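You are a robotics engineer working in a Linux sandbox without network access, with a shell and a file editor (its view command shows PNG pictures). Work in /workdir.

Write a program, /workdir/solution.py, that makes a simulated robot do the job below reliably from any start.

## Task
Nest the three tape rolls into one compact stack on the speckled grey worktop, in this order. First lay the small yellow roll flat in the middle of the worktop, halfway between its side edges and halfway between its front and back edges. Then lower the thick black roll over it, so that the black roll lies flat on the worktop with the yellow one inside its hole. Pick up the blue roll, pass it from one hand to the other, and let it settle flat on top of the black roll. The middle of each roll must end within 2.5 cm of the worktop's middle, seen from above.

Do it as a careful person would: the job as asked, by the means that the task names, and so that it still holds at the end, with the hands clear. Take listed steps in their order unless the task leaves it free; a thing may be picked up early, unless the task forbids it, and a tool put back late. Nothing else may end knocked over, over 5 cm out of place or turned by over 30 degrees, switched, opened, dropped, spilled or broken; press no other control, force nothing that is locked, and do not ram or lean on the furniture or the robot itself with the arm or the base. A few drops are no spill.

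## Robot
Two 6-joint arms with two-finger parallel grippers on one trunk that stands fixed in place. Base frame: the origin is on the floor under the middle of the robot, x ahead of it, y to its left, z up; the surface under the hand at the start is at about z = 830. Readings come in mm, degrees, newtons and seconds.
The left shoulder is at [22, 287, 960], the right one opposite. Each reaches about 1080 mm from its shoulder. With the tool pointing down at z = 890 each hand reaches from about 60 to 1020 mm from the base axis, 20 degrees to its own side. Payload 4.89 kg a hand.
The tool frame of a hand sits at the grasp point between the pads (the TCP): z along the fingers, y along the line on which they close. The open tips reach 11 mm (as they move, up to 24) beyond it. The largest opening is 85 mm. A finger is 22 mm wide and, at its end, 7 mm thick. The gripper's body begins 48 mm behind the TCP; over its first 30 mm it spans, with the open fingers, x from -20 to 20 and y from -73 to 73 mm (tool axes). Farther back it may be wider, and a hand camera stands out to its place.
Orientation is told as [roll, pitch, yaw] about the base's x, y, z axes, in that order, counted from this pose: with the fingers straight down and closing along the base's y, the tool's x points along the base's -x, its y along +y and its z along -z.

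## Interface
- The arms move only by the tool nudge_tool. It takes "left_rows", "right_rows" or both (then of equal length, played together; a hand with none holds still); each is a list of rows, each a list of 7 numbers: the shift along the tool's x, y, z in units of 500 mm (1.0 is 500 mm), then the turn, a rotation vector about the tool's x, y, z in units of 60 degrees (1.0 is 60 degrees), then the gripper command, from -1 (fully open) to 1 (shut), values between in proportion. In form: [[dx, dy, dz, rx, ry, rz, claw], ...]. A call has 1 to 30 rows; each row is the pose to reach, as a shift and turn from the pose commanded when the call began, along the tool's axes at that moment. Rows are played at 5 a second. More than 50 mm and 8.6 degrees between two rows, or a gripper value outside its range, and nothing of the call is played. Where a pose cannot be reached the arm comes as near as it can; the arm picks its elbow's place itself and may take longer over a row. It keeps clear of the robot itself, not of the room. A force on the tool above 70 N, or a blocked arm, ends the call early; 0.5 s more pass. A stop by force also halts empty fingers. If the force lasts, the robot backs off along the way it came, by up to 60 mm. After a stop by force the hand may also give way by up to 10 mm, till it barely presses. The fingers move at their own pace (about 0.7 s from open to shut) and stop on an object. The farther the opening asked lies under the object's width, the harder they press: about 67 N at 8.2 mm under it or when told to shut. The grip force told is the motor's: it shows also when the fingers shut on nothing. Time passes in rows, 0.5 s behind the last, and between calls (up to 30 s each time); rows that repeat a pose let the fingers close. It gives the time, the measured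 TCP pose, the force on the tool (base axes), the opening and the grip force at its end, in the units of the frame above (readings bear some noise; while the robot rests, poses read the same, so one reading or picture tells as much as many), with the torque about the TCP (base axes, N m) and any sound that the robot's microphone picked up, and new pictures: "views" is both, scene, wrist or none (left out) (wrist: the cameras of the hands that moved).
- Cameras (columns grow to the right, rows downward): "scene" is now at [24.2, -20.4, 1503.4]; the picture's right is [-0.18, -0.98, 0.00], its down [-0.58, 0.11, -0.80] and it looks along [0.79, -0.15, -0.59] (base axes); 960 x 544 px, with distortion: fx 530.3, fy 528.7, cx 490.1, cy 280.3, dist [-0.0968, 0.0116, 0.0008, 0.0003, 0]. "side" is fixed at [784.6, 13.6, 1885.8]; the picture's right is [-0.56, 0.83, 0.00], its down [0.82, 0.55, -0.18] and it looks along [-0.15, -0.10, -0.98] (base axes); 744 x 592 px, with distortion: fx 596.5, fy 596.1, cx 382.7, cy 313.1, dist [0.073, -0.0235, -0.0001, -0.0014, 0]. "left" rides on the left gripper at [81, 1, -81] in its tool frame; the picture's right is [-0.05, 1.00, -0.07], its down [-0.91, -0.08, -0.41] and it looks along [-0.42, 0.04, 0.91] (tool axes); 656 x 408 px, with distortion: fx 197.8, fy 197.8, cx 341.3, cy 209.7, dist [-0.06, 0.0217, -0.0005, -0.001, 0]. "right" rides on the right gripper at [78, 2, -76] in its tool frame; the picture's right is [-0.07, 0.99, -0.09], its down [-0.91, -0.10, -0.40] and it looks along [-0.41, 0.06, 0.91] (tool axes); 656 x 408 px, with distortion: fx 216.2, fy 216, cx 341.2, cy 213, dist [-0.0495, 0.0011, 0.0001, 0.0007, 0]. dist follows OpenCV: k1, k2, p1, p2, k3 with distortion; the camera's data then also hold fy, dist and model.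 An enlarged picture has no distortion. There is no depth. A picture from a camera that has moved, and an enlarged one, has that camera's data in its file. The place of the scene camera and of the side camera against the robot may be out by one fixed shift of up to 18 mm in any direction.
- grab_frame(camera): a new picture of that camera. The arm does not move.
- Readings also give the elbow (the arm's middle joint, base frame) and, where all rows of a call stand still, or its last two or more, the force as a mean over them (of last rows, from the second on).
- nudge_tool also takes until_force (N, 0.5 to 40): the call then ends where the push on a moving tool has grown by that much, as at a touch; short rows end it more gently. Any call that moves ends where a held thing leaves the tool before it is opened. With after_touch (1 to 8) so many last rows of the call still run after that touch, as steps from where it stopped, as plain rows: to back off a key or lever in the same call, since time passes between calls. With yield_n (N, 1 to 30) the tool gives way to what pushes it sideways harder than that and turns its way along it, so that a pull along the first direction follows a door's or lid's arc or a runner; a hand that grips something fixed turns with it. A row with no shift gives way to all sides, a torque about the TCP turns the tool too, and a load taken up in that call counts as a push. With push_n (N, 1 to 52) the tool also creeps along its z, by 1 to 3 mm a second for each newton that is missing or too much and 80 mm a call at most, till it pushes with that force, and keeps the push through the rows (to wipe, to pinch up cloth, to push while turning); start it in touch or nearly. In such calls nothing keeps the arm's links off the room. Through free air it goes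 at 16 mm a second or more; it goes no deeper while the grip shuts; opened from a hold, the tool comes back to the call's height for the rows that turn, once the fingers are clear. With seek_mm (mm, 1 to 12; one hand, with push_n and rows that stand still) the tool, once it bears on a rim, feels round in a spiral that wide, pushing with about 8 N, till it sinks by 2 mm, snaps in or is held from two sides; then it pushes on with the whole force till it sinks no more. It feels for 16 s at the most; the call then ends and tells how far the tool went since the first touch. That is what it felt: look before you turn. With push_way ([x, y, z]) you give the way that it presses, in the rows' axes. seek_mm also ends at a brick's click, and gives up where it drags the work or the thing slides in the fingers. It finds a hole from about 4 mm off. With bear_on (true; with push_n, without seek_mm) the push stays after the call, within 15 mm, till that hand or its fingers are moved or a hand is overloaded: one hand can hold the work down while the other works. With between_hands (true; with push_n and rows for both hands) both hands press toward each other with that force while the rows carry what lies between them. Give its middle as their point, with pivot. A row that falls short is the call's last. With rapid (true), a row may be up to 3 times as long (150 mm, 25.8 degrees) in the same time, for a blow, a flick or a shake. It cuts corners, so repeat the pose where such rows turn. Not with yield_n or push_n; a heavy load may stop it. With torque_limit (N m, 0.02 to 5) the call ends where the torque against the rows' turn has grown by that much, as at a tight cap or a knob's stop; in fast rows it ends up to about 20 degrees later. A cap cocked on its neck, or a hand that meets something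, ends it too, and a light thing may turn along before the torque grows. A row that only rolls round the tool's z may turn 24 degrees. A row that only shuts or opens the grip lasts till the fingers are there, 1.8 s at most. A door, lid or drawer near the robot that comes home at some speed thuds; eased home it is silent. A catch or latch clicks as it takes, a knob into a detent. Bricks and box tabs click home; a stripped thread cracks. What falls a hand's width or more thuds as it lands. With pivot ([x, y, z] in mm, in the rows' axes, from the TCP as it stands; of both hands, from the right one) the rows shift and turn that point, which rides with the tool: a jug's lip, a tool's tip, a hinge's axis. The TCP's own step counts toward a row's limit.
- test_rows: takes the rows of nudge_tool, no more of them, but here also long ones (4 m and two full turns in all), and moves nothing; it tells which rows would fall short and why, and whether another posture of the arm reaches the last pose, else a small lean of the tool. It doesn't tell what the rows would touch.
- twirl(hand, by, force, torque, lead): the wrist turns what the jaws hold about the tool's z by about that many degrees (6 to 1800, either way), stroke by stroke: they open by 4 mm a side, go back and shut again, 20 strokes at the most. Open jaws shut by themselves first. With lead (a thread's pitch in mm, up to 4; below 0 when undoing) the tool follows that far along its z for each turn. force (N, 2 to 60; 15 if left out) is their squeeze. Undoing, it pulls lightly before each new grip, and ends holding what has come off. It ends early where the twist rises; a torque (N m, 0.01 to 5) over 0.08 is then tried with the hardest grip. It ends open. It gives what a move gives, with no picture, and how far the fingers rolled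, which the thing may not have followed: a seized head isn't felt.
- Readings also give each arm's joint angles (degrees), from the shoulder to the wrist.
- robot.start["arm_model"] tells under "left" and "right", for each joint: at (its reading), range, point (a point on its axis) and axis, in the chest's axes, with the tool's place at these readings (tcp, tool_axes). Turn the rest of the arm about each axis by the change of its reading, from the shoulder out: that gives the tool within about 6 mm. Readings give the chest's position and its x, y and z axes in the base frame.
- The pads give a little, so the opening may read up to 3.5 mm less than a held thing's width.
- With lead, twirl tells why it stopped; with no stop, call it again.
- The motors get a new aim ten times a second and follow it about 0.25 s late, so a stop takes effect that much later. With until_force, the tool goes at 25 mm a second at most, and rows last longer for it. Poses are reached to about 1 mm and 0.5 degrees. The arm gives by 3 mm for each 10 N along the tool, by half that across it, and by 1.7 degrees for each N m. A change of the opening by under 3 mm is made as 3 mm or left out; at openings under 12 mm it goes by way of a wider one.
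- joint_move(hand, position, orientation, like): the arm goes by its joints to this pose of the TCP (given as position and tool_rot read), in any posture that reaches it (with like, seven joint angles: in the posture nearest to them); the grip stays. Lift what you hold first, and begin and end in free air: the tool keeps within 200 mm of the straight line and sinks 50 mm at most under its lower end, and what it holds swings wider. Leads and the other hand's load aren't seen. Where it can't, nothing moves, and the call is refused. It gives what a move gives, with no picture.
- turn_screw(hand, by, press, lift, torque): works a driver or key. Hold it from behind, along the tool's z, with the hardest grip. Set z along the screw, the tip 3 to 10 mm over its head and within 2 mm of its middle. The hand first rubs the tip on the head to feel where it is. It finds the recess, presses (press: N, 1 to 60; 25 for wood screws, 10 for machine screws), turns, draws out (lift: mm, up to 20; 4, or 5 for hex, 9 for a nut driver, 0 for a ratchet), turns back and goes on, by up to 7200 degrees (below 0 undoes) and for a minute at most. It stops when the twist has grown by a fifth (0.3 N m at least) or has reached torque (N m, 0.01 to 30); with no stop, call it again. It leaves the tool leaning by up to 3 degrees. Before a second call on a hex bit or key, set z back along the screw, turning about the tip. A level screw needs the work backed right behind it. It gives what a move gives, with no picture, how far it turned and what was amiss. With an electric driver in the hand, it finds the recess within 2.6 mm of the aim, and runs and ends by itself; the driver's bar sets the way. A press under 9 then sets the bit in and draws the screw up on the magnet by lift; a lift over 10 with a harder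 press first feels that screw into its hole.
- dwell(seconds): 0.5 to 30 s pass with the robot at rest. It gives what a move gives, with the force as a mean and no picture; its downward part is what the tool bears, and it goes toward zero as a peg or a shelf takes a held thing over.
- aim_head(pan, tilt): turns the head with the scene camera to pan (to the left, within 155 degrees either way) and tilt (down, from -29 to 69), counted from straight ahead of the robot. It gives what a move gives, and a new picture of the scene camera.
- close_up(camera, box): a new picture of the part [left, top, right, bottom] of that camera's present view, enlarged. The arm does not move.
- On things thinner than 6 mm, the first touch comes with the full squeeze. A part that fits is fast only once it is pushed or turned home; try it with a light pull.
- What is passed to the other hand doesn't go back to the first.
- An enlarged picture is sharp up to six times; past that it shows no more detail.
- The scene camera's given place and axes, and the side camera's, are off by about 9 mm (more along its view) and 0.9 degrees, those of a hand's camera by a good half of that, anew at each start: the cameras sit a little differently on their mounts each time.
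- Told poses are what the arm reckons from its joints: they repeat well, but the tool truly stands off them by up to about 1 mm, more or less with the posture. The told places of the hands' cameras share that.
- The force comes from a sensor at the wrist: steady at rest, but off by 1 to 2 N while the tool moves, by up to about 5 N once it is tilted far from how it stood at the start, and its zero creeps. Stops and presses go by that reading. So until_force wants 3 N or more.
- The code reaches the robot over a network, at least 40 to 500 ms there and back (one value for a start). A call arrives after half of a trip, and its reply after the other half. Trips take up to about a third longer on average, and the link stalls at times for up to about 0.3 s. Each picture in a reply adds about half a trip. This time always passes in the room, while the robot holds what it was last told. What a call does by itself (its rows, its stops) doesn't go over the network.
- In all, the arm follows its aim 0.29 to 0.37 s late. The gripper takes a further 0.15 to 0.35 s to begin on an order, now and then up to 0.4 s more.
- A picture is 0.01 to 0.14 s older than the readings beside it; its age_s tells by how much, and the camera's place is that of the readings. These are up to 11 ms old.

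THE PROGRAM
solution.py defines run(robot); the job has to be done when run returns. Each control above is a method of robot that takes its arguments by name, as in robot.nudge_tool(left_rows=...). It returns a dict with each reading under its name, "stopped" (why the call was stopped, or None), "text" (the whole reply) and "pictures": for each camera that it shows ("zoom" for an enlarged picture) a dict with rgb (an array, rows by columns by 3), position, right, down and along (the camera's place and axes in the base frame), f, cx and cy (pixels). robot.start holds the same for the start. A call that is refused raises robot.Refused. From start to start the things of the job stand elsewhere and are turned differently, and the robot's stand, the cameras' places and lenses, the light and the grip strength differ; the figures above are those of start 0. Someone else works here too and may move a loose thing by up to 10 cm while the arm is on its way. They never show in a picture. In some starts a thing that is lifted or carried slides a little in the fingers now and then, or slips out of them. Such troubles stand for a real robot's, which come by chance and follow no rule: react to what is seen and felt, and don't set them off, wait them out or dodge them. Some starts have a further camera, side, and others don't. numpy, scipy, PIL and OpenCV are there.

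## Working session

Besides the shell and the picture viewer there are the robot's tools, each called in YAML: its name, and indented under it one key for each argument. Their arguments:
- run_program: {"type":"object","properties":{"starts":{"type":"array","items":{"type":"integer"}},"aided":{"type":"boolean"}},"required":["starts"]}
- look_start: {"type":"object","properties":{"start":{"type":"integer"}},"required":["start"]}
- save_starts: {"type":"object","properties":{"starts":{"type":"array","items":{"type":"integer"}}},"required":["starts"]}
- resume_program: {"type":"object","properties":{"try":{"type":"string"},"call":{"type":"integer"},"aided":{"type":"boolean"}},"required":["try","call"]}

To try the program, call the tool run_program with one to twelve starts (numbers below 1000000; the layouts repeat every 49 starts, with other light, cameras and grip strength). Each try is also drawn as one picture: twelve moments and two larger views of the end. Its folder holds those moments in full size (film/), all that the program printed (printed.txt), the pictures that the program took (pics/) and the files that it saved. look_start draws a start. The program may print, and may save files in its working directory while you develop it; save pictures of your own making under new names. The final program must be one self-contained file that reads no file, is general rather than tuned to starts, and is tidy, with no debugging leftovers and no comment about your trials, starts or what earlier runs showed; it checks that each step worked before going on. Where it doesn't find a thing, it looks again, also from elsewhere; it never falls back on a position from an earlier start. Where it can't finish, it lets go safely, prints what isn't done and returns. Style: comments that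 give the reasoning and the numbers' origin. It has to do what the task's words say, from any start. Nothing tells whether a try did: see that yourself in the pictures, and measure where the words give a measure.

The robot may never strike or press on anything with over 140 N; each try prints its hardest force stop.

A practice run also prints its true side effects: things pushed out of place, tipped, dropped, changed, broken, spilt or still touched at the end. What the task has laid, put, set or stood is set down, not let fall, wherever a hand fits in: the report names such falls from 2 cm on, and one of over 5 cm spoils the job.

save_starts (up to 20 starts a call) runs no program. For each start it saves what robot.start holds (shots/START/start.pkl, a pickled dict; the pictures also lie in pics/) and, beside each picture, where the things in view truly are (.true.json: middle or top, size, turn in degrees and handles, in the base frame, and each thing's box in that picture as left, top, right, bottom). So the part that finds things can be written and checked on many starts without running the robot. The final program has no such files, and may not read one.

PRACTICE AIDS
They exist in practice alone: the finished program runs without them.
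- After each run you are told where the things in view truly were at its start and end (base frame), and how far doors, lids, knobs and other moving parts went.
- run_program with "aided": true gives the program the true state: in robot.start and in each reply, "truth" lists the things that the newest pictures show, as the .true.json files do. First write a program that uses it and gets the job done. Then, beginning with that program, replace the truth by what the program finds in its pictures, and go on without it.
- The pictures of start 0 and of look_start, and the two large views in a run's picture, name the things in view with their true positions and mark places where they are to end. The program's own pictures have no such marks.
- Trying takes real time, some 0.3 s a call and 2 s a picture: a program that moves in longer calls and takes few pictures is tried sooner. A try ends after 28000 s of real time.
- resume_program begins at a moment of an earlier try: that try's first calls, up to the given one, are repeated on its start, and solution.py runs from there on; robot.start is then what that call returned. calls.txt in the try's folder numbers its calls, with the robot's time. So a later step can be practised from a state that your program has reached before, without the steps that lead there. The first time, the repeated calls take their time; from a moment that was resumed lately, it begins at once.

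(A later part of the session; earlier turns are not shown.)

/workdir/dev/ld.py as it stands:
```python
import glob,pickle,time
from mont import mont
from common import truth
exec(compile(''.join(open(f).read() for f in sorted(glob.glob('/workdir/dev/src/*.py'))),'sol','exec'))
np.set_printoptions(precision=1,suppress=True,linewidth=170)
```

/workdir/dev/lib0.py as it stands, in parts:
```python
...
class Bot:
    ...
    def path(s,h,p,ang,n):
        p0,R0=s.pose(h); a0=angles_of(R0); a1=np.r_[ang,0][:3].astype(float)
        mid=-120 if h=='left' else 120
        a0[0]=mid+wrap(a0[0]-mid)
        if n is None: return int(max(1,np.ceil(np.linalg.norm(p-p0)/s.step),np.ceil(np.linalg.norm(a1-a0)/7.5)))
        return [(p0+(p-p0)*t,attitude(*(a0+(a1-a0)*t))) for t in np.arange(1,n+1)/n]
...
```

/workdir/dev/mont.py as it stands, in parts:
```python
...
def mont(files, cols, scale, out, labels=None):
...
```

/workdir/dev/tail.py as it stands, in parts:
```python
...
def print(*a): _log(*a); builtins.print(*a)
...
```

run_program:
  starts: [498693,948259,235213,753835,19099,310890,914903,854487,88579,826927,828794,446919]

```text
start 498693: the program ran to its end; ended at 257 s after 153 calls; force stops 0; side effects: none; picture: runs/028_start498693/film.png
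truly, at the start (base frame, mm): insulating tape middle [703.0, -22.0, 898.0], turned -109.0 degrees; hobby chest worktop top [850.0, -209.0, 888.0], turned -142.0 degrees; duct tape middle [847.0, 14.0, 913.0], turned -146.0 degrees; masking tape middle [568.0, -136.0, 901.0], turned 126.0 degrees; purple filament spool middle [551.0, -592.0, 942.0], turned -46.0 degrees; paint brush middle [762.0, -408.0, 898.0], turned -112.0 degrees
truly, at the end (base frame, mm): insulating tape middle [848.0, -210.0, 898.0], turned -125.0 degrees; hobby chest worktop top [850.0, -209.0, 888.0], turned -142.0 degrees; duct tape middle [847.0, -210.0, 913.0], turned -158.0 degrees; masking tape middle [845.0, -209.0, 951.0], turned -176.0 degrees; purple filament spool middle [551.0, -592.0, 942.0], turned -46.0 degrees; green filament spool middle [323.0, -740.0, 942.0], turned -167.0 degrees; lid middle [211.0, -808.0, 1016.0], turned -142.0 degrees
truly, parts that move: top hobby chest drawer slides from 0 (shut) to 457 (open) mm: 0 at the start, 0 to 0 on the way, 0 at the end; second hobby chest drawer slides from 0 (shut) to 457 (open) mm: 0 at the start, 0 to 0 on the way, 0 at the end; third hobby chest drawer slides from 0 (shut) to 457 (open) mm: 0 at the start, 0 to 0 on the way, 0 at the end
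done; off the middle by 4 mm (blue), 2 mm (black), 1 mm (yellow)

start 948259: the program ran to its end; ended at 252 s after 154 calls; force stops 0; side effects: none; picture: runs/028_start948259/film.png
truly, at the start (base frame, mm): insulating tape middle [965.0, 21.0, 909.0], turned -28.0 degrees; hobby chest worktop top [888.0, -58.0, 900.0], turned -133.0 degrees; duct tape middle [793.0, 173.0, 925.0], turned -37.0 degrees; masking tape middle [686.0, -142.0, 913.0], turned 14.0 degrees; purple filament spool middle [675.0, -531.0, 953.0], turned -114.0 degrees; paint brush middle [833.0, -271.0, 909.0], turned -104.0 degrees
truly, at the end (base frame, mm): insulating tape middle [886.0, -57.0, 909.0], turned -35.0 degrees; hobby chest worktop top [888.0, -58.0, 900.0], turned -133.0 degrees; duct tape middle [886.0, -57.0, 925.0], turned -49.0 degrees; masking tape middle [886.0, -57.0, 962.0], turned -75.0 degrees; green filament spool middle [489.0, -638.0, 953.0], turned -143.0 degrees; lid middle [347.0, -744.0, 1027.0], turned -133.0 degrees; silica bead jar middle [347.0, -744.0, 981.0], turned -133.0 degrees; purple filament spool middle [675.0, -531.0, 953.0], turned -114.0 degrees
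truly, parts that move: top hobby chest drawer slides from 0 (shut) to 456 (open) mm: 0 at the start, 0 to 0 on the way, 0 at the end; second hobby chest drawer slides from 0 (shut) to 456 (open) mm: 0 at the start, 0 to 0 on the way, 0 at the end; third hobby chest drawer slides from 0 (shut) to 456 (open) mm: 0 at the start, 0 to 0 on the way, 0 at the end
done; off the middle by 1 mm (blue), 0 mm (black), 1 mm (yellow)

start 235213: the program ran to its end; ended at 275 s after 160 calls; force stops 0; side effects: none; picture: runs/028_start235213/film.png
truly, at the start (base frame, mm): insulating tape middle [780.0, 153.0, 810.0], turned 105.0 degrees; hobby chest worktop top [936.0, 1.0, 802.0], turned -131.0 degrees; duct tape middle [911.0, 188.0, 824.0], turned -116.0 degrees; masking tape middle [763.0, -61.0, 814.0], turned -105.0 degrees; purple filament spool middle [711.0, -407.0, 850.0], turned -71.0 degrees; paint brush middle [914.0, -186.0, 810.0], turned -99.0 degrees; green filament spool middle [595.0, -540.0, 850.0], turned -141.0 degrees
truly, at the end (base frame, mm): insulating tape middle [935.0, 2.0, 810.0], turned 100.0 degrees; hobby chest worktop top [936.0, 1.0, 802.0], turned -131.0 degrees; duct tape middle [934.0, 2.0, 824.0], turned -126.0 degrees; masking tape middle [934.0, 1.0, 858.0], turned 163.0 degrees; lid middle [470.0, -641.0, 917.0], turned -131.0 degrees; silica bead jar middle [470.0, -641.0, 876.0], turned -131.0 degrees; green filament spool middle [595.0, -540.0, 850.0], turned -141.0 degrees; white desiccant cup middle [371.0, -740.0, 864.0], turned -131.0 degrees; purple filament spool middle [711.0, -407.0, 850.0], turned -71.0 degrees
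truly, parts that move: top hobby chest drawer slides from 0 (shut) to 414 (open) mm: 0 at the start, 0 to 0 on the way, 0 at the end; second hobby chest drawer slides from 0 (shut) to 414 (open) mm: 0 at the start, 0 to 0 on the way, 0 at the end; third hobby chest drawer slides from 0 (shut) to 414 (open) mm: 0 at the start, 0 to 0 on the way, 0 at the end
setback: the blue roll is no longer where it was
done; off the middle by 2 mm (blue), 2 mm (black), 0 mm (yellow)

start 753835: the program ran to its end; ended at 269 s after 159 calls; force stops 0; side effects: none; picture: runs/028_start753835/film.png
truly, at the start (base frame, mm): insulating tape middle [641.0, -33.0, 940.0], turned -19.0 degrees; hobby chest worktop top [888.0, -36.0, 930.0], turned -135.0 degrees; duct tape middle [1028.0, 104.0, 956.0], turned 157.0 degrees; masking tape middle [715.0, -136.0, 943.0], turned -135.0 degrees; purple filament spool middle [608.0, -465.0, 986.0], turned -95.0 degrees
truly, at the end (base frame, mm): insulating tape middle [886.0, -36.0, 940.0], turned -6.0 degrees; hobby chest worktop top [888.0, -36.0, 930.0], turned -135.0 degrees; duct tape middle [886.0, -36.0, 956.0], turned 167.0 degrees; masking tape middle [885.0, -36.0, 995.0], turned 131.0 degrees; green filament spool middle [478.0, -626.0, 986.0], turned -176.0 degrees; purple filament spool middle [608.0, -465.0, 986.0], turned -95.0 degrees; lid middle [302.0, -738.0, 1063.0], turned -135.0 degrees; silica bead jar middle [302.0, -738.0, 1015.0], turned -135.0 degrees
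truly, parts that move: top hobby chest drawer slides from 0 (shut) to 477 (open) mm: 0 at the start, 0 to 0 on the way, 0 at the end; second hobby chest drawer slides from 0 (shut) to 477 (open) mm: 0 at the start, 0 to 0 on the way, 0 at the end
setback: the yellow roll is no longer where it was
done; off the middle by 2 mm (blue), 1 mm (black), 1 mm (yellow)

start 19099: the program ran to its end; ended at 362 s after 187 calls; force stops 0; side effects: none; picture: runs/028_start19099/film.png
truly, at the start (base frame, mm): insulating tape middle [779.0, -16.0, 918.0], turned 154.0 degrees; hobby chest worktop top [892.0, -54.0, 909.0], turned -133.0 degrees; duct tape middle [866.0, 146.0, 934.0], turned -124.0 degrees; masking tape middle [632.0, -134.0, 922.0], turned 82.0 degrees; purple filament spool middle [643.0, -457.0, 962.0], turned -77.0 degrees; green filament spool middle [466.0, -577.0, 962.0], turned 166.0 degrees; paint brush middle [842.0, -332.0, 917.0], turned -58.0 degrees
truly, at the end (base frame, mm): insulating tape middle [891.0, -54.0, 918.0], turned 156.0 degrees; hobby chest worktop top [892.0, -54.0, 909.0], turned -133.0 degrees; duct tape middle [891.0, -53.0, 934.0], turned 153.0 degrees; masking tape middle [890.0, -53.0, 971.0], turned -8.0 degrees; green filament spool middle [466.0, -577.0, 962.0], turned 166.0 degrees; purple filament spool middle [643.0, -457.0, 962.0], turned -77.0 degrees; lid middle [343.0, -745.0, 1037.0], turned -133.0 degrees; silica bead jar middle [343.0, -745.0, 990.0], turned -133.0 degrees
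truly, parts that move: top hobby chest drawer slides from 0 (shut) to 460 (open) mm: 0 at the start, 0 to 0 on the way, 0 at the end; second hobby chest drawer slides from 0 (shut) to 460 (open) mm: 0 at the start, 0 to 0 on the way, 0 at the end; third hobby chest drawer slides from 0 (shut) to 460 (open) mm: 0 at the start, 0 to 0 on the way, 0 at the end
setback: the black roll has slipped from the fingers
setback: the black roll has slipped from the fingers
done; off the middle by 2 mm (blue), 1 mm (black), 1 mm (yellow)

start 310890: the program ran to its end; ended at 246 s after 149 calls; force stops 0; side effects: none; picture: runs/028_start310890/film.png
truly, at the start (base frame, mm): insulating tape middle [691.0, 2.0, 943.0], turned 37.0 degrees; hobby chest worktop top [883.0, -125.0, 934.0], turned -137.0 degrees; duct tape middle [877.0, 70.0, 960.0], turned -144.0 degrees; masking tape middle [603.0, -132.0, 947.0], turned -38.0 degrees; purple filament spool middle [584.0, -517.0, 990.0], turned -71.0 degrees; paint brush middle [891.0, -380.0, 942.0], turned -66.0 degrees; mug middle [986.0, -200.0, 988.0], turned 76.0 degrees
truly, at the end (base frame, mm): insulating tape middle [882.0, -125.0, 943.0], turned 23.0 degrees; hobby chest worktop top [883.0, -125.0, 934.0], turned -137.0 degrees; duct tape middle [880.0, -125.0, 960.0], turned -163.0 degrees; masking tape middle [880.0, -126.0, 999.0], turned 21.0 degrees; purple filament spool middle [584.0, -517.0, 990.0], turned -71.0 degrees; green filament spool middle [409.0, -771.0, 990.0], turned -125.0 degrees; lid middle [263.0, -806.0, 1068.0], turned -137.0 degrees; silica bead jar middle [263.0, -806.0, 1019.0], turned -137.0 degrees
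truly, parts that move: top hobby chest drawer slides from 0 (shut) to 480 (open) mm: 0 at the start, 0 to 0 on the way, 0 at the end; second hobby chest drawer slides from 0 (shut) to 480 (open) mm: 0 at the start, 0 to 0 on the way, 0 at the end
done; off the middle by 2 mm (blue), 1 mm (black), 1 mm (yellow)

start 914903: the program ran to its end; ended at 260 s after 154 calls; force stops 0; side effects: none; picture: runs/028_start914903/film.png
truly, at the start (base frame, mm): insulating tape middle [796.0, -72.0, 924.0], turned 45.0 degrees; hobby chest worktop top [887.0, -64.0, 914.0], turned -135.0 degrees; duct tape middle [864.0, 144.0, 939.0], turned -150.0 degrees; masking tape middle [700.0, -163.0, 927.0], turned -34.0 degrees; purple filament spool middle [620.0, -447.0, 968.0], turned -126.0 degrees; green filament spool middle [477.0, -624.0, 968.0], turned -86.0 degrees
truly, at the end (base frame, mm): insulating tape middle [886.0, -64.0, 924.0], turned 43.0 degrees; hobby chest worktop top [887.0, -64.0, 914.0], turned -135.0 degrees; duct tape middle [884.0, -64.0, 939.0], turned -161.0 degrees; masking tape middle [884.0, -65.0, 977.0], turned -102.0 degrees; green filament spool middle [477.0, -624.0, 968.0], turned -86.0 degrees; purple filament spool middle [620.0, -447.0, 968.0], turned -126.0 degrees; lid middle [316.0, -752.0, 1044.0], turned -135.0 degrees; silica bead jar middle [316.0, -752.0, 997.0], turned -135.0 degrees
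truly, parts that move: top hobby chest drawer slides from 0 (shut) to 467 (open) mm: 0 at the start, 0 to 0 on the way, 0 at the end; second hobby chest drawer slides from 0 (shut) to 467 (open) mm: 0 at the start, 0 to 0 on the way, 0 at the end; third hobby chest drawer slides from 0 (shut) to 467 (open) mm: 0 at the start, 0 to 0 on the way, 0 at the end
done; off the middle by 3 mm (blue), 2 mm (black), 0 mm (yellow)

start 854487: the program ran to its end; ended at 274 s after 147 calls; force stops 0; side effects: none; picture: runs/028_start854487/film.png
truly, at the start (base frame, mm): insulating tape middle [661.0, -114.0, 919.0], turned -5.0 degrees; hobby chest worktop top [912.0, -227.0, 909.0], turned -141.0 degrees; duct tape middle [852.0, -29.0, 934.0], turned -131.0 degrees; masking tape middle [728.0, -253.0, 922.0], turned 130.0 degrees; purple filament spool middle [551.0, -578.0, 964.0], turned -40.0 degrees; paint brush middle [809.0, -434.0, 917.0], turned -97.0 degrees
truly, at the end (base frame, mm): insulating tape middle [909.0, -227.0, 919.0], turned -20.0 degrees; hobby chest worktop top [912.0, -227.0, 909.0], turned -141.0 degrees; duct tape middle [910.0, -227.0, 934.0], turned -147.0 degrees; masking tape middle [909.0, -226.0, 973.0], turned 25.0 degrees; purple filament spool middle [551.0, -578.0, 964.0], turned -40.0 degrees; green filament spool middle [392.0, -758.0, 964.0], turned 160.0 degrees; lid middle [265.0, -847.0, 1039.0], turned -141.0 degrees
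truly, parts that move: top hobby chest drawer slides from 0 (shut) to 467 (open) mm: 0 at the start, 0 to 0 on the way, 0 at the end; second hobby chest drawer slides from 0 (shut) to 467 (open) mm: 0 at the start, 0 to 0 on the way, 0 at the end; third hobby chest drawer slides from 0 (shut) to 467 (open) mm: 0 at the start, 0 to 0 on the way, 0 at the end
done; off the middle by 1 mm (blue), 0 mm (black), 0 mm (yellow)

start 88579: the program ran to its end; ended at 310 s after 150 calls; force stops 0; side effects: none; picture: runs/028_start88579/film.png
truly, at the start (base frame, mm): insulating tape middle [666.0, -19.0, 921.0], turned -56.0 degrees; hobby chest worktop top [879.0, -115.0, 910.0], turned -135.0 degrees; duct tape middle [807.0, 137.0, 936.0], turned 156.0 degrees; masking tape middle [546.0, -142.0, 923.0], turned -109.0 degrees; purple filament spool middle [564.0, -567.0, 965.0], turned -64.0 degrees; paint brush middle [811.0, -368.0, 920.0], turned -28.0 degrees
truly, at the end (base frame, mm): insulating tape middle [877.0, -115.0, 921.0], turned -70.0 degrees; hobby chest worktop top [879.0, -115.0, 910.0], turned -135.0 degrees; duct tape middle [877.0, -115.0, 936.0], turned 140.0 degrees; masking tape middle [877.0, -116.0, 974.0], turned -174.0 degrees; purple filament spool middle [564.0, -567.0, 965.0], turned -64.0 degrees; green filament spool middle [411.0, -730.0, 965.0], turned 160.0 degrees; lid middle [306.0, -804.0, 1041.0], turned -135.0 degrees; silica bead jar middle [306.0, -804.0, 993.0], turned -135.0 degrees
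truly, parts that move: top hobby chest drawer slides from 0 (shut) to 468 (open) mm: 0 at the start, 0 to 0 on the way, 0 at the end; second hobby chest drawer slides from 0 (shut) to 468 (open) mm: 0 at the start, 0 to 0 on the way, 0 at the end; third hobby chest drawer slides from 0 (shut) to 468 (open) mm: 0 at the start, 0 to 0 on the way, 0 at the end
done; off the middle by 2 mm (blue), 2 mm (black), 1 mm (yellow)

start 826927: the program ran to its end; ended at 247 s after 156 calls; force stops 0; side effects: none; picture: runs/028_start826927/film.png
truly, at the start (base frame, mm): insulating tape middle [631.0, 141.0, 852.0], turned -25.0 degrees; hobby chest worktop top [839.0, -2.0, 842.0], turned -130.0 degrees; duct tape middle [855.0, 253.0, 865.0], turned 59.0 degrees; masking tape middle [634.0, -9.0, 854.0], turned 39.0 degrees; purple filament spool middle [579.0, -366.0, 892.0], turned -96.0 degrees
truly, at the end (base frame, mm): insulating tape middle [837.0, -3.0, 852.0], turned -42.0 degrees; hobby chest worktop top [839.0, -2.0, 842.0], turned -130.0 degrees; duct tape middle [836.0, -3.0, 865.0], turned 43.0 degrees; masking tape middle [836.0, -3.0, 900.0], turned -25.0 degrees; lid middle [369.0, -673.0, 961.0], turned -130.0 degrees; green filament spool middle [455.0, -560.0, 892.0], turned 162.0 degrees; silica bead jar middle [369.0, -673.0, 918.0], turned -130.0 degrees; purple filament spool middle [579.0, -366.0, 892.0], turned -96.0 degrees; white desiccant cup middle [269.0, -777.0, 905.0], turned -130.0 degrees
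truly, parts that move: top hobby chest drawer slides from 0 (shut) to 427 (open) mm: 0 at the start, 0 to 0 on the way, 0 at the end; second hobby chest drawer slides from 0 (shut) to 427 (open) mm: 0 at the start, 0 to 0 on the way, 0 at the end; third hobby chest drawer slides from 0 (shut) to 427 (open) mm: 0 at the start, 0 to 0 on the way, 0 at the end
done; off the middle by 2 mm (blue), 2 mm (black), 1 mm (yellow)

start 828794: the program ran to its end; ended at 243 s after 154 calls; force stops 0; side effects: none; picture: runs/028_start828794/film.png
truly, at the start (base frame, mm): insulating tape middle [707.0, 75.0, 828.0], turned 56.0 degrees; hobby chest worktop top [920.0, 19.0, 819.0], turned -131.0 degrees; duct tape middle [1006.0, 235.0, 842.0], turned -134.0 degrees; masking tape middle [613.0, -16.0, 831.0], turned 18.0 degrees; purple filament spool middle [712.0, -447.0, 868.0], turned -31.0 degrees; green filament spool middle [575.0, -530.0, 868.0], turned -141.0 degrees
truly, at the end (base frame, mm): insulating tape middle [919.0, 19.0, 828.0], turned 59.0 degrees; hobby chest worktop top [920.0, 19.0, 819.0], turned -131.0 degrees; duct tape middle [918.0, 19.0, 842.0], turned -126.0 degrees; masking tape middle [915.0, 19.0, 876.0], turned -30.0 degrees; lid middle [449.0, -632.0, 936.0], turned -131.0 degrees; silica bead jar middle [449.0, -632.0, 894.0], turned -131.0 degrees; green filament spool middle [575.0, -530.0, 868.0], turned -141.0 degrees; white desiccant cup middle [349.0, -733.0, 884.0], turned -131.0 degrees; purple filament spool middle [712.0, -447.0, 868.0], turned -31.0 degrees
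truly, parts that move: top hobby chest drawer slides from 0 (shut) to 419 (open) mm: 0 at the start, 0 to 0 on the way, 0 at the end; second hobby chest drawer slides from 0 (shut) to 419 (open) mm: 0 at the start, 0 to 0 on the way, 0 at the end; third hobby chest drawer slides from 0 (shut) to 419 (open) mm: 0 at the start, 0 to 0 on the way, 0 at the end
done; off the middle by 4 mm (blue), 1 mm (black), 0 mm (yellow)

start 446919: the program ran to its end; ended at 272 s after 150 calls; force stops 0; side effects: none; picture: runs/028_start446919/film.png
truly, at the start (base frame, mm): insulating tape middle [597.0, -95.0, 908.0], turned -107.0 degrees; hobby chest worktop top [880.0, -206.0, 899.0], turned -140.0 degrees; duct tape middle [881.0, 1.0, 923.0], turned -151.0 degrees; masking tape middle [721.0, -268.0, 912.0], turned 46.0 degrees; purple filament spool middle [547.0, -565.0, 952.0], turned -49.0 degrees; paint brush middle [797.0, -484.0, 907.0], turned -51.0 degrees
truly, at the end (base frame, mm): insulating tape middle [877.0, -206.0, 908.0], turned -123.0 degrees; hobby chest worktop top [880.0, -206.0, 899.0], turned -140.0 degrees; duct tape middle [877.0, -206.0, 923.0], turned -163.0 degrees; masking tape middle [877.0, -207.0, 961.0], turned -46.0 degrees; purple filament spool middle [547.0, -565.0, 952.0], turned -49.0 degrees; green filament spool middle [412.0, -812.0, 952.0], turned -134.0 degrees
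truly, parts that move: top hobby chest drawer slides from 0 (shut) to 461 (open) mm: 0 at the start, 0 to 0 on the way, 0 at the end; second hobby chest drawer slides from 0 (shut) to 461 (open) mm: 0 at the start, 0 to 0 on the way, 0 at the end; third hobby chest drawer slides from 0 (shut) to 461 (open) mm: 0 at the start, 0 to 0 on the way, 0 at the end
done; off the middle by 2 mm (blue), 1 mm (black), 1 mm (yellow)
```

run_program:
  starts: [363601,960842,932241,665269,394366,209871,918020,266967,547193,662725,239059,312225]

```text
start 363601: the program ran to its end; ended at 315 s after 151 calls; force stops 0; side effects: none; picture: runs/029_start363601/film.png
truly, at the start (base frame, mm): insulating tape middle [808.0, -70.0, 938.0], turned 114.0 degrees; hobby chest worktop top [861.0, -193.0, 928.0], turned -142.0 degrees; duct tape middle [943.0, 78.0, 954.0], turned -40.0 degrees; masking tape middle [603.0, -261.0, 942.0], turned 86.0 degrees; purple filament spool middle [544.0, -644.0, 984.0], turned -133.0 degrees; paint brush middle [807.0, -467.0, 938.0], turned -92.0 degrees
truly, at the end (base frame, mm): insulating tape middle [859.0, -194.0, 938.0], turned 104.0 degrees; hobby chest worktop top [861.0, -193.0, 928.0], turned -142.0 degrees; duct tape middle [859.0, -193.0, 954.0], turned -74.0 degrees; masking tape middle [858.0, -194.0, 993.0], turned -4.0 degrees; purple filament spool middle [544.0, -644.0, 984.0], turned -133.0 degrees; green filament spool middle [359.0, -732.0, 984.0], turned -152.0 degrees
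truly, parts that move: top hobby chest drawer slides from 0 (shut) to 476 (open) mm: 0 at the start, 0 to 0 on the way, 0 at the end; second hobby chest drawer slides from 0 (shut) to 476 (open) mm: 0 at the start, 0 to 0 on the way, 0 at the end
done; off the middle by 2 mm (blue), 2 mm (black), 0 mm (yellow)

start 960842: the program ran to its end; ended at 258 s after 152 calls; force stops 0; side effects: none; picture: runs/029_start960842/film.png
truly, at the start (base frame, mm): insulating tape middle [856.0, 131.0, 938.0], turned 170.0 degrees; hobby chest worktop top [948.0, 36.0, 928.0], turned -129.0 degrees; duct tape middle [889.0, 305.0, 954.0], turned 42.0 degrees; masking tape middle [630.0, -32.0, 941.0], turned 41.0 degrees
truly, at the end (base frame, mm): insulating tape middle [946.0, 36.0, 938.0], turned 167.0 degrees; hobby chest worktop top [948.0, 36.0, 928.0], turned -129.0 degrees; duct tape middle [946.0, 36.0, 954.0], turned 20.0 degrees; masking tape middle [945.0, 36.0, 993.0], turned 92.0 degrees; lid middle [431.0, -723.0, 1061.0], turned -129.0 degrees; green filament spool middle [572.0, -601.0, 984.0], turned -139.0 degrees; silica bead jar middle [431.0, -723.0, 1013.0], turned -129.0 degrees; purple filament spool middle [759.0, -479.0, 984.0], turned -47.0 degrees
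truly, parts that move: top hobby chest drawer slides from 0 (shut) to 479 (open) mm: 0 at the start, 0 to 0 on the way, 0 at the end; second hobby chest drawer slides from 0 (shut) to 479 (open) mm: 0 at the start, 0 to 0 on the way, 0 at the end
done; off the middle by 2 mm (blue), 1 mm (black), 1 mm (yellow)

start 932241: the program ran to its end; ended at 306 s after 173 calls; force stops 0; side effects: none; picture: runs/029_start932241/film.png
truly, at the start (base frame, mm): insulating tape middle [705.0, 7.0, 836.0], turned -67.0 degrees; hobby chest worktop top [877.0, -115.0, 827.0], turned -135.0 degrees; duct tape middle [912.0, 71.0, 850.0], turned -127.0 degrees; masking tape middle [666.0, -159.0, 839.0], turned 68.0 degrees; purple filament spool middle [621.0, -515.0, 876.0], turned -75.0 degrees; paint brush middle [809.0, -336.0, 835.0], turned -81.0 degrees; green filament spool middle [495.0, -643.0, 876.0], turned -145.0 degrees
truly, at the end (base frame, mm): insulating tape middle [875.0, -116.0, 836.0], turned -67.0 degrees; hobby chest worktop top [877.0, -115.0, 827.0], turned -135.0 degrees; duct tape middle [875.0, -116.0, 850.0], turned -140.0 degrees; masking tape middle [873.0, -116.0, 884.0], turned -21.0 degrees; green filament spool middle [495.0, -643.0, 876.0], turned -145.0 degrees; purple filament spool middle [621.0, -515.0, 876.0], turned -75.0 degrees; lid middle [361.0, -738.0, 945.0], turned -135.0 degrees; silica bead jar middle [361.0, -738.0, 902.0], turned -135.0 degrees
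truly, parts that move: top hobby chest drawer slides from 0 (shut) to 422 (open) mm: 0 at the start, 0 to 0 on the way, 0 at the end; second hobby chest drawer slides from 0 (shut) to 422 (open) mm: 0 at the start, 0 to 0 on the way, 0 at the end; third hobby chest drawer slides from 0 (shut) to 422 (open) mm: 0 at the start, 0 to 0 on the way, 0 at the end
done; off the middle by 3 mm (blue), 2 mm (black), 1 mm (yellow)

start 665269: the program ran to its end; ended at 262 s after 157 calls; force stops 0; side effects: none; picture: runs/029_start665269/film.png
truly, at the start (base frame, mm): insulating tape middle [576.0, 36.0, 929.0], turned -24.0 degrees; hobby chest worktop top [898.0, 31.0, 919.0], turned -129.0 degrees; duct tape middle [958.0, 217.0, 944.0], turned -111.0 degrees; masking tape middle [686.0, -62.0, 932.0], turned 95.0 degrees; purple filament spool middle [652.0, -408.0, 974.0], turned -91.0 degrees; green filament spool middle [487.0, -566.0, 974.0], turned 177.0 degrees; paint brush middle [861.0, -207.0, 927.0], turned -107.0 degrees
truly, at the end (base frame, mm): insulating tape middle [897.0, 31.0, 929.0], turned -13.0 degrees; hobby chest worktop top [898.0, 31.0, 919.0], turned -129.0 degrees; duct tape middle [897.0, 31.0, 944.0], turned -123.0 degrees; masking tape middle [896.0, 29.0, 983.0], turned 5.0 degrees; green filament spool middle [487.0, -566.0, 974.0], turned 177.0 degrees; lid middle [447.0, -722.0, 1049.0], turned -79.0 degrees; silica bead jar middle [447.0, -722.0, 1002.0], turned -79.0 degrees; purple filament spool middle [652.0, -408.0, 974.0], turned -91.0 degrees
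truly, parts that move: top hobby chest drawer slides from 0 (shut) to 468 (open) mm: 0 at the start, 0 to 0 on the way, 0 at the end; second hobby chest drawer slides from 0 (shut) to 468 (open) mm: 0 at the start, 0 to 0 on the way, 0 at the end; third hobby chest drawer slides from 0 (shut) to 468 (open) mm: 0 at the start, 0 to 0 on the way, 0 at the end
done; off the middle by 2 mm (blue), 0 mm (black), 0 mm (yellow)

start 394366: the program ran to its end; ended at 274 s after 153 calls; force stops 0; side effects: none; picture: runs/029_start394366/film.png
truly, at the start (base frame, mm): insulating tape middle [719.0, 33.0, 866.0], turned -74.0 degrees; hobby chest worktop top [889.0, -60.0, 856.0], turned -135.0 degrees; duct tape middle [1009.0, 65.0, 880.0], turned -44.0 degrees; masking tape middle [655.0, -154.0, 868.0], turned 35.0 degrees; purple filament spool middle [607.0, -443.0, 907.0], turned -80.0 degrees; paint brush middle [892.0, -262.0, 865.0], turned -54.0 degrees; green filament spool middle [463.0, -576.0, 907.0], turned 171.0 degrees; mug middle [1000.0, -199.0, 899.0], turned 100.0 degrees
truly, at the end (base frame, mm): insulating tape middle [886.0, -60.0, 866.0], turned -74.0 degrees; hobby chest worktop top [889.0, -60.0, 856.0], turned -135.0 degrees; duct tape middle [885.0, -59.0, 880.0], turned -32.0 degrees; masking tape middle [885.0, -60.0, 915.0], turned -53.0 degrees; lid middle [338.0, -647.0, 977.0], turned -130.0 degrees; green filament spool middle [463.0, -576.0, 907.0], turned 171.0 degrees; silica bead jar middle [338.0, -647.0, 933.0], turned -130.0 degrees; purple filament spool middle [607.0, -443.0, 907.0], turned -80.0 degrees; white desiccant cup middle [240.0, -791.0, 923.0], turned -135.0 degrees
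truly, parts that move: top hobby chest drawer slides from 0 (shut) to 434 (open) mm: 0 at the start, 0 to 0 on the way, 0 at the end; second hobby chest drawer slides from 0 (shut) to 434 (open) mm: 0 at the start, 0 to 0 on the way, 0 at the end; third hobby chest drawer slides from 0 (shut) to 434 (open) mm: 0 at the start, 0 to 0 on the way, 0 at the end
done; off the middle by 3 mm (blue), 3 mm (black), 1 mm (yellow)

start 209871: the program ran to its end; ended at 279 s after 163 calls; force stops 0; side effects: none; picture: runs/029_start209871/film.png
truly, at the start (base frame, mm): insulating tape middle [876.0, -167.0, 929.0], turned 142.0 degrees; hobby chest worktop top [893.0, -48.0, 919.0], turned -135.0 degrees; duct tape middle [863.0, 228.0, 944.0], turned -145.0 degrees; masking tape middle [641.0, -159.0, 932.0], turned 24.0 degrees; purple filament spool middle [615.0, -453.0, 973.0], turned -68.0 degrees; green filament spool middle [519.0, -628.0, 973.0], turned 162.0 degrees
truly, at the end (base frame, mm): insulating tape middle [891.0, -48.0, 929.0], turned 153.0 degrees; hobby chest worktop top [893.0, -48.0, 919.0], turned -135.0 degrees; duct tape middle [890.0, -47.0, 944.0], turned 177.0 degrees; masking tape middle [890.0, -48.0, 982.0], turned -43.0 degrees; green filament spool middle [519.0, -628.0, 973.0], turned 162.0 degrees; purple filament spool middle [615.0, -453.0, 973.0], turned -68.0 degrees; lid middle [317.0, -736.0, 1049.0], turned -135.0 degrees; silica bead jar middle [317.0, -736.0, 1002.0], turned -135.0 degrees
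truly, parts that move: top hobby chest drawer slides from 0 (shut) to 468 (open) mm: 0 at the start, 0 to 0 on the way, 0 at the end; second hobby chest drawer slides from 0 (shut) to 468 (open) mm: 0 at the start, 0 to 0 on the way, 0 at the end; third hobby chest drawer slides from 0 (shut) to 468 (open) mm: 0 at the start, 0 to 0 on the way, 0 at the end
setback: the yellow roll is no longer where it was
done; off the middle by 2 mm (blue), 2 mm (black), 1 mm (yellow)

start 918020: the program ran to its end; ended at 304 s after 156 calls; force stops 0; side effects: none; picture: runs/029_start918020/film.png
truly, at the start (base frame, mm): insulating tape middle [610.0, 28.0, 912.0], turned 127.0 degrees; hobby chest worktop top [898.0, -30.0, 901.0], turned -132.0 degrees; duct tape middle [922.0, 239.0, 926.0], turned 156.0 degrees; masking tape middle [665.0, -165.0, 914.0], turned -21.0 degrees; purple filament spool middle [606.0, -453.0, 955.0], turned -125.0 degrees
truly, at the end (base frame, mm): insulating tape middle [896.0, -30.0, 912.0], turned 134.0 degrees; hobby chest worktop top [898.0, -30.0, 901.0], turned -132.0 degrees; duct tape middle [896.0, -29.0, 926.0], turned 141.0 degrees; masking tape middle [895.0, -29.0, 964.0], turned -108.0 degrees; purple filament spool middle [606.0, -453.0, 955.0], turned -125.0 degrees; green filament spool middle [489.0, -659.0, 955.0], turned -87.0 degrees; lid middle [377.0, -759.0, 1030.0], turned 172.0 degrees; silica bead jar middle [377.0, -759.0, 983.0], turned 172.0 degrees
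truly, parts that move: top hobby chest drawer slides from 0 (shut) to 463 (open) mm: 0 at the start, 0 to 0 on the way, 0 at the end; second hobby chest drawer slides from 0 (shut) to 463 (open) mm: 0 at the start, 0 to 0 on the way, 0 at the end; third hobby chest drawer slides from 0 (shut) to 463 (open) mm: 0 at the start, 0 to 0 on the way, 0 at the end
done; off the middle by 2 mm (blue), 1 mm (black), 1 mm (yellow)

start 266967: the program ran to its end; ended at 318 s after 189 calls; force stops 0; side effects: none; picture: runs/029_start266967/film.png
truly, at the start (base frame, mm): insulating tape middle [849.0, -120.0, 924.0], turned 63.0 degrees; hobby chest worktop top [926.0, -121.0, 913.0], turned -136.0 degrees; duct tape middle [907.0, 76.0, 938.0], turned 25.0 degrees; masking tape middle [651.0, -102.0, 926.0], turned -168.0 degrees; purple filament spool middle [661.0, -564.0, 967.0], turned -45.0 degrees
truly, at the end (base frame, mm): insulating tape middle [924.0, -122.0, 924.0], turned 64.0 degrees; hobby chest worktop top [926.0, -121.0, 913.0], turned -136.0 degrees; duct tape middle [923.0, -122.0, 938.0], turned -1.0 degrees; masking tape middle [923.0, -123.0, 976.0], turned 116.0 degrees; lid middle [342.0, -790.0, 1042.0], turned -136.0 degrees; purple filament spool middle [661.0, -564.0, 967.0], turned -45.0 degrees; green filament spool middle [492.0, -739.0, 967.0], turned -147.0 degrees; silica bead jar middle [342.0, -790.0, 995.0], turned -136.0 degrees
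truly, parts that move: top hobby chest drawer slides from 0 (shut) to 463 (open) mm: 0 at the start, 0 to 0 on the way, 0 at the end; second hobby chest drawer slides from 0 (shut) to 463 (open) mm: 0 at the start, 0 to 0 on the way, 0 at the end; third hobby chest drawer slides from 0 (shut) to 463 (open) mm: 0 at the start, 0 to 0 on the way, 0 at the end
setback: the yellow roll is no longer where it was
setback: the black roll has slipped from the fingers
done; off the middle by 3 mm (blue), 2 mm (black), 1 mm (yellow)

start 547193: the program ran to its end; ended at 266 s after 157 calls; force stops 0; side effects: none; picture: runs/029_start547193/film.png
truly, at the start (base frame, mm): insulating tape middle [715.0, 122.0, 934.0], turned -29.0 degrees; hobby chest worktop top [883.0, -40.0, 924.0], turned -133.0 degrees; duct tape middle [1041.0, 140.0, 949.0], turned 129.0 degrees; masking tape middle [613.0, 11.0, 937.0], turned 36.0 degrees; purple filament spool middle [650.0, -466.0, 979.0], turned -34.0 degrees; paint brush middle [865.0, -323.0, 933.0], turned -26.0 degrees
truly, at the end (base frame, mm): insulating tape middle [881.0, -39.0, 934.0], turned -34.0 degrees; hobby chest worktop top [883.0, -40.0, 924.0], turned -133.0 degrees; duct tape middle [880.0, -39.0, 949.0], turned 139.0 degrees; masking tape middle [879.0, -38.0, 988.0], turned -31.0 degrees; green filament spool middle [474.0, -642.0, 979.0], turned -143.0 degrees; purple filament spool middle [650.0, -466.0, 979.0], turned -34.0 degrees; lid middle [328.0, -753.0, 1055.0], turned -133.0 degrees; silica bead jar middle [328.0, -753.0, 1008.0], turned -133.0 degrees
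truly, parts that move: top hobby chest drawer slides from 0 (shut) to 471 (open) mm: 0 at the start, 0 to 0 on the way, 0 at the end; second hobby chest drawer slides from 0 (shut) to 471 (open) mm: 0 at the start, 0 to 0 on the way, 0 at the end; third hobby chest drawer slides from 0 (shut) to 471 (open) mm: 0 at the start, 0 to 0 on the way, 0 at the end
done; off the middle by 3 mm (blue), 2 mm (black), 1 mm (yellow)

start 662725: the program ran to its end; ended at 251 s after 155 calls; force stops 0; side effects: none; picture: runs/029_start662725/film.png
truly, at the start (base frame, mm): insulating tape middle [647.0, -59.0, 839.0], turned -126.0 degrees; hobby chest worktop top [878.0, -162.0, 830.0], turned -138.0 degrees; duct tape middle [864.0, 19.0, 853.0], turned -134.0 degrees; masking tape middle [747.0, -115.0, 842.0], turned 43.0 degrees; purple filament spool middle [637.0, -592.0, 880.0], turned -125.0 degrees; paint brush middle [863.0, -354.0, 838.0], turned -67.0 degrees
truly, at the end (base frame, mm): insulating tape middle [876.0, -163.0, 839.0], turned -140.0 degrees; hobby chest worktop top [878.0, -162.0, 830.0], turned -138.0 degrees; duct tape middle [876.0, -164.0, 853.0], turned -145.0 degrees; masking tape middle [875.0, -163.0, 888.0], turned -54.0 degrees; lid middle [290.0, -699.0, 948.0], turned -114.0 degrees; green filament spool middle [495.0, -673.0, 880.0], turned -129.0 degrees; silica bead jar middle [290.0, -699.0, 905.0], turned -114.0 degrees; purple filament spool middle [637.0, -592.0, 880.0], turned -125.0 degrees
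truly, parts that move: top hobby chest drawer slides from 0 (shut) to 424 (open) mm: 0 at the start, 0 to 0 on the way, 0 at the end; second hobby chest drawer slides from 0 (shut) to 424 (open) mm: 0 at the start, 0 to 0 on the way, 0 at the end; third hobby chest drawer slides from 0 (shut) to 424 (open) mm: 0 at the start, 0 to 0 on the way, 0 at the end
done; off the middle by 2 mm (blue), 2 mm (black), 0 mm (yellow)

start 239059: the program ran to its end; ended at 264 s after 152 calls; force stops 0; side effects: none; picture: runs/029_start239059/film.png
truly, at the start (base frame, mm): insulating tape middle [705.0, 0.0, 846.0], turned -107.0 degrees; hobby chest worktop top [898.0, -99.0, 836.0], turned -137.0 degrees; duct tape middle [921.0, 125.0, 860.0], turned 36.0 degrees; masking tape middle [692.0, -160.0, 849.0], turned 126.0 degrees; purple filament spool middle [642.0, -444.0, 887.0], turned -122.0 degrees
truly, at the end (base frame, mm): insulating tape middle [895.0, -99.0, 846.0], turned -118.0 degrees; hobby chest worktop top [898.0, -99.0, 836.0], turned -137.0 degrees; duct tape middle [894.0, -99.0, 860.0], turned 21.0 degrees; masking tape middle [893.0, -100.0, 895.0], turned 53.0 degrees; lid middle [378.0, -697.0, 956.0], turned -155.0 degrees; green filament spool middle [507.0, -601.0, 887.0], turned 174.0 degrees; silica bead jar middle [378.0, -697.0, 913.0], turned -155.0 degrees; purple filament spool middle [642.0, -444.0, 887.0], turned -122.0 degrees
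truly, parts that move: top hobby chest drawer slides from 0 (shut) to 430 (open) mm: 0 at the start, 0 to 0 on the way, 0 at the end; second hobby chest drawer slides from 0 (shut) to 430 (open) mm: 0 at the start, 0 to 0 on the way, 0 at the end; third hobby chest drawer slides from 0 (shut) to 430 (open) mm: 0 at the start, 0 to 0 on the way, 0 at the end
done; off the middle by 4 mm (blue), 3 mm (black), 1 mm (yellow)

start 312225: the program ran to its end; ended at 287 s after 155 calls; force stops 0; side effects: none; picture: runs/029_start312225/film.png
truly, at the start (base frame, mm): insulating tape middle [700.0, 230.0, 897.0], turned 20.0 degrees; hobby chest worktop top [886.0, 44.0, 888.0], turned -129.0 degrees; duct tape middle [868.0, 330.0, 912.0], turned -43.0 degrees; masking tape middle [611.0, 63.0, 900.0], turned -78.0 degrees; purple filament spool middle [632.0, -430.0, 941.0], turned -121.0 degrees; paint brush middle [883.0, -234.0, 896.0], turned -40.0 degrees
truly, at the end (base frame, mm): insulating tape middle [884.0, 44.0, 897.0], turned 4.0 degrees; hobby chest worktop top [886.0, 44.0, 888.0], turned -129.0 degrees; duct tape middle [884.0, 45.0, 912.0], turned -61.0 degrees; masking tape middle [884.0, 44.0, 950.0], turned -125.0 degrees; lid middle [395.0, -682.0, 1015.0], turned -129.0 degrees; green filament spool middle [481.0, -600.0, 941.0], turned 169.0 degrees; silica bead jar middle [395.0, -682.0, 969.0], turned -129.0 degrees; purple filament spool middle [632.0, -430.0, 941.0], turned -121.0 degrees; white desiccant cup middle [290.0, -795.0, 956.0], turned -129.0 degrees
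truly, parts that move: top hobby chest drawer slides from 0 (shut) to 457 (open) mm: 0 at the start, 0 to 0 on the way, 0 at the end; second hobby chest drawer slides from 0 (shut) to 457 (open) mm: 0 at the start, 0 to 0 on the way, 0 at the end; third hobby chest drawer slides from 0 (shut) to 457 (open) mm: 0 at the start, 0 to 0 on the way, 0 at the end
done; off the middle by 1 mm (blue), 1 mm (black), 1 mm (yellow)
```

run_program:
  starts: [727886]

```text
start 727886: the program ran to its end; ended at 301 s after 153 calls; force stops 0; side effects: none; picture: runs/030_start727886/film.png
truly, at the start (base frame, mm): insulating tape middle [722.0, 38.0, 842.0], turned 127.0 degrees; hobby chest worktop top [892.0, -125.0, 833.0], turned -141.0 degrees; duct tape middle [836.0, 60.0, 856.0], turned -142.0 degrees; masking tape middle [595.0, -118.0, 845.0], turned 80.0 degrees; purple filament spool middle [608.0, -511.0, 883.0], turned -131.0 degrees; green filament spool middle [406.0, -585.0, 883.0], turned -106.0 degrees
truly, at the end (base frame, mm): insulating tape middle [889.0, -126.0, 842.0], turned 112.0 degrees; hobby chest worktop top [892.0, -125.0, 833.0], turned -141.0 degrees; duct tape middle [889.0, -126.0, 856.0], turned -154.0 degrees; masking tape middle [888.0, -126.0, 891.0], turned 163.0 degrees; green filament spool middle [406.0, -585.0, 883.0], turned -106.0 degrees; lid middle [301.0, -689.0, 952.0], turned -141.0 degrees; purple filament spool middle [608.0, -511.0, 883.0], turned -131.0 degrees; silica bead jar middle [301.0, -689.0, 909.0], turned -141.0 degrees
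truly, parts that move: top hobby chest drawer slides from 0 (shut) to 426 (open) mm: 0 at the start, 0 to 0 on the way, 0 at the end; second hobby chest drawer slides from 0 (shut) to 426 (open) mm: 0 at the start, 0 to 0 on the way, 0 at the end; third hobby chest drawer slides from 0 (shut) to 426 (open) mm: 0 at the start, 0 to 0 on the way, 0 at the end
done; off the middle by 1 mm (blue), 1 mm (black), 1 mm (yellow)
```

```bash
cd /workdir && cmp solution.py dev/final_v3.py && cmp solution.py runs/030_start727886/solution.py && echo same; grep -nE "open\(|pickle|truth|imwrite|dbg|TODO" solution.py; grep -c "print(" solution.py; python - <<'EOF'
import ast,re
s=open('solution.py').read(); t=ast.parse(s)
names={n.name for n in ast.walk(t) if isinstance(n,(ast.FunctionDef,ast.ClassDef))}
print('unused:',[n for n in names if len(re.findall(r'\b%s\b'%n,s))<2 and not n.startswith('__')])
EOF
R="runs/026_* runs/027_* runs/028_* runs/029_* runs/030_*"; for r in $R; do cat $r/printed.txt; echo; done | grep setback | sort | uniq -c; echo "tries with slips: $(for r in $R; do grep -l slipped $r/printed.txt; done | wc -l)"; echo "tries with moved: $(for r in $R; do grep -l 'no longer' $r/printed.txt; done | wc -l)"; echo "done: $(for r in $R; do grep -l '^done' $r/printed.txt; done | wc -l)"
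cd dev && python - <<'EOF'
from lp import *
run='029_start932241'
fs=sorted(glob.glob(f'../runs/{run}/pics/*_zoom.png'),key=lambda f:int(os.path.basename(f).split('_')[0]))[15:]
ims=[]
for f in fs:
    im=cv2.imread(f); s=min(170/im.shape[1],130/im.shape[0]); ims.append(cv2.resize(im,None,fx=s,fy=s,interpolation=cv2.INTER_AREA))
mont(ims,8,1,'m.png',[os.path.basename(f)[:3] for f in fs])
EOF
```

```text
same
3
unused: []
      1 setback: as the left hand holds its roll, it can't lay it there
      7 setback: the black roll has slipped from the fingers
      2 setback: the black roll is no longer where it was
      3 setback: the blue roll is no longer where it was
      1 setback: the yellow roll has slipped from the fingers
      9 setback: the yellow roll is no longer where it was
      1 setback: there is no bare spot for the yellow roll
tries with slips: 6
tries with moved: 14
done: 49
```

View /workdir/dev/m.png

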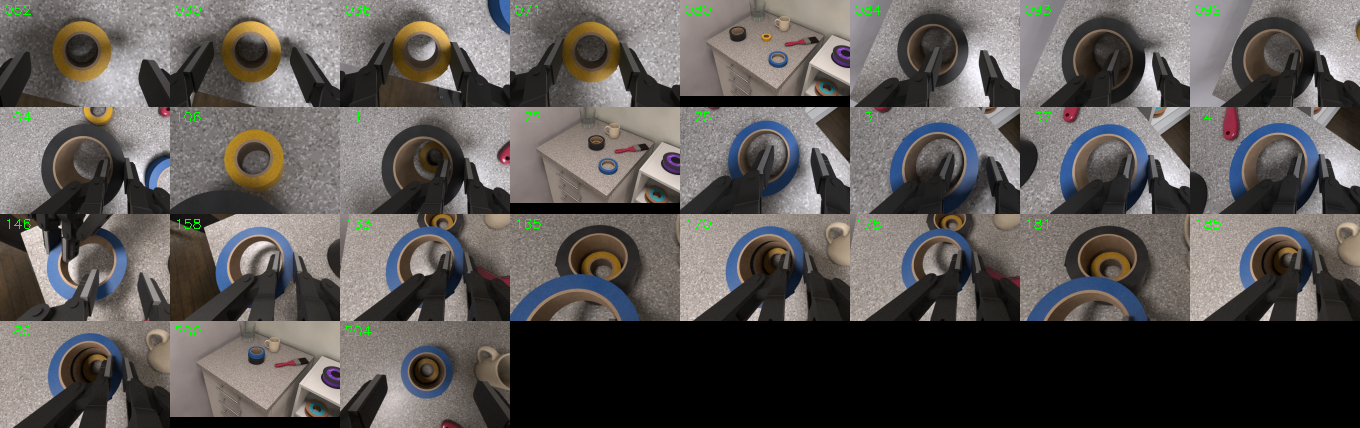

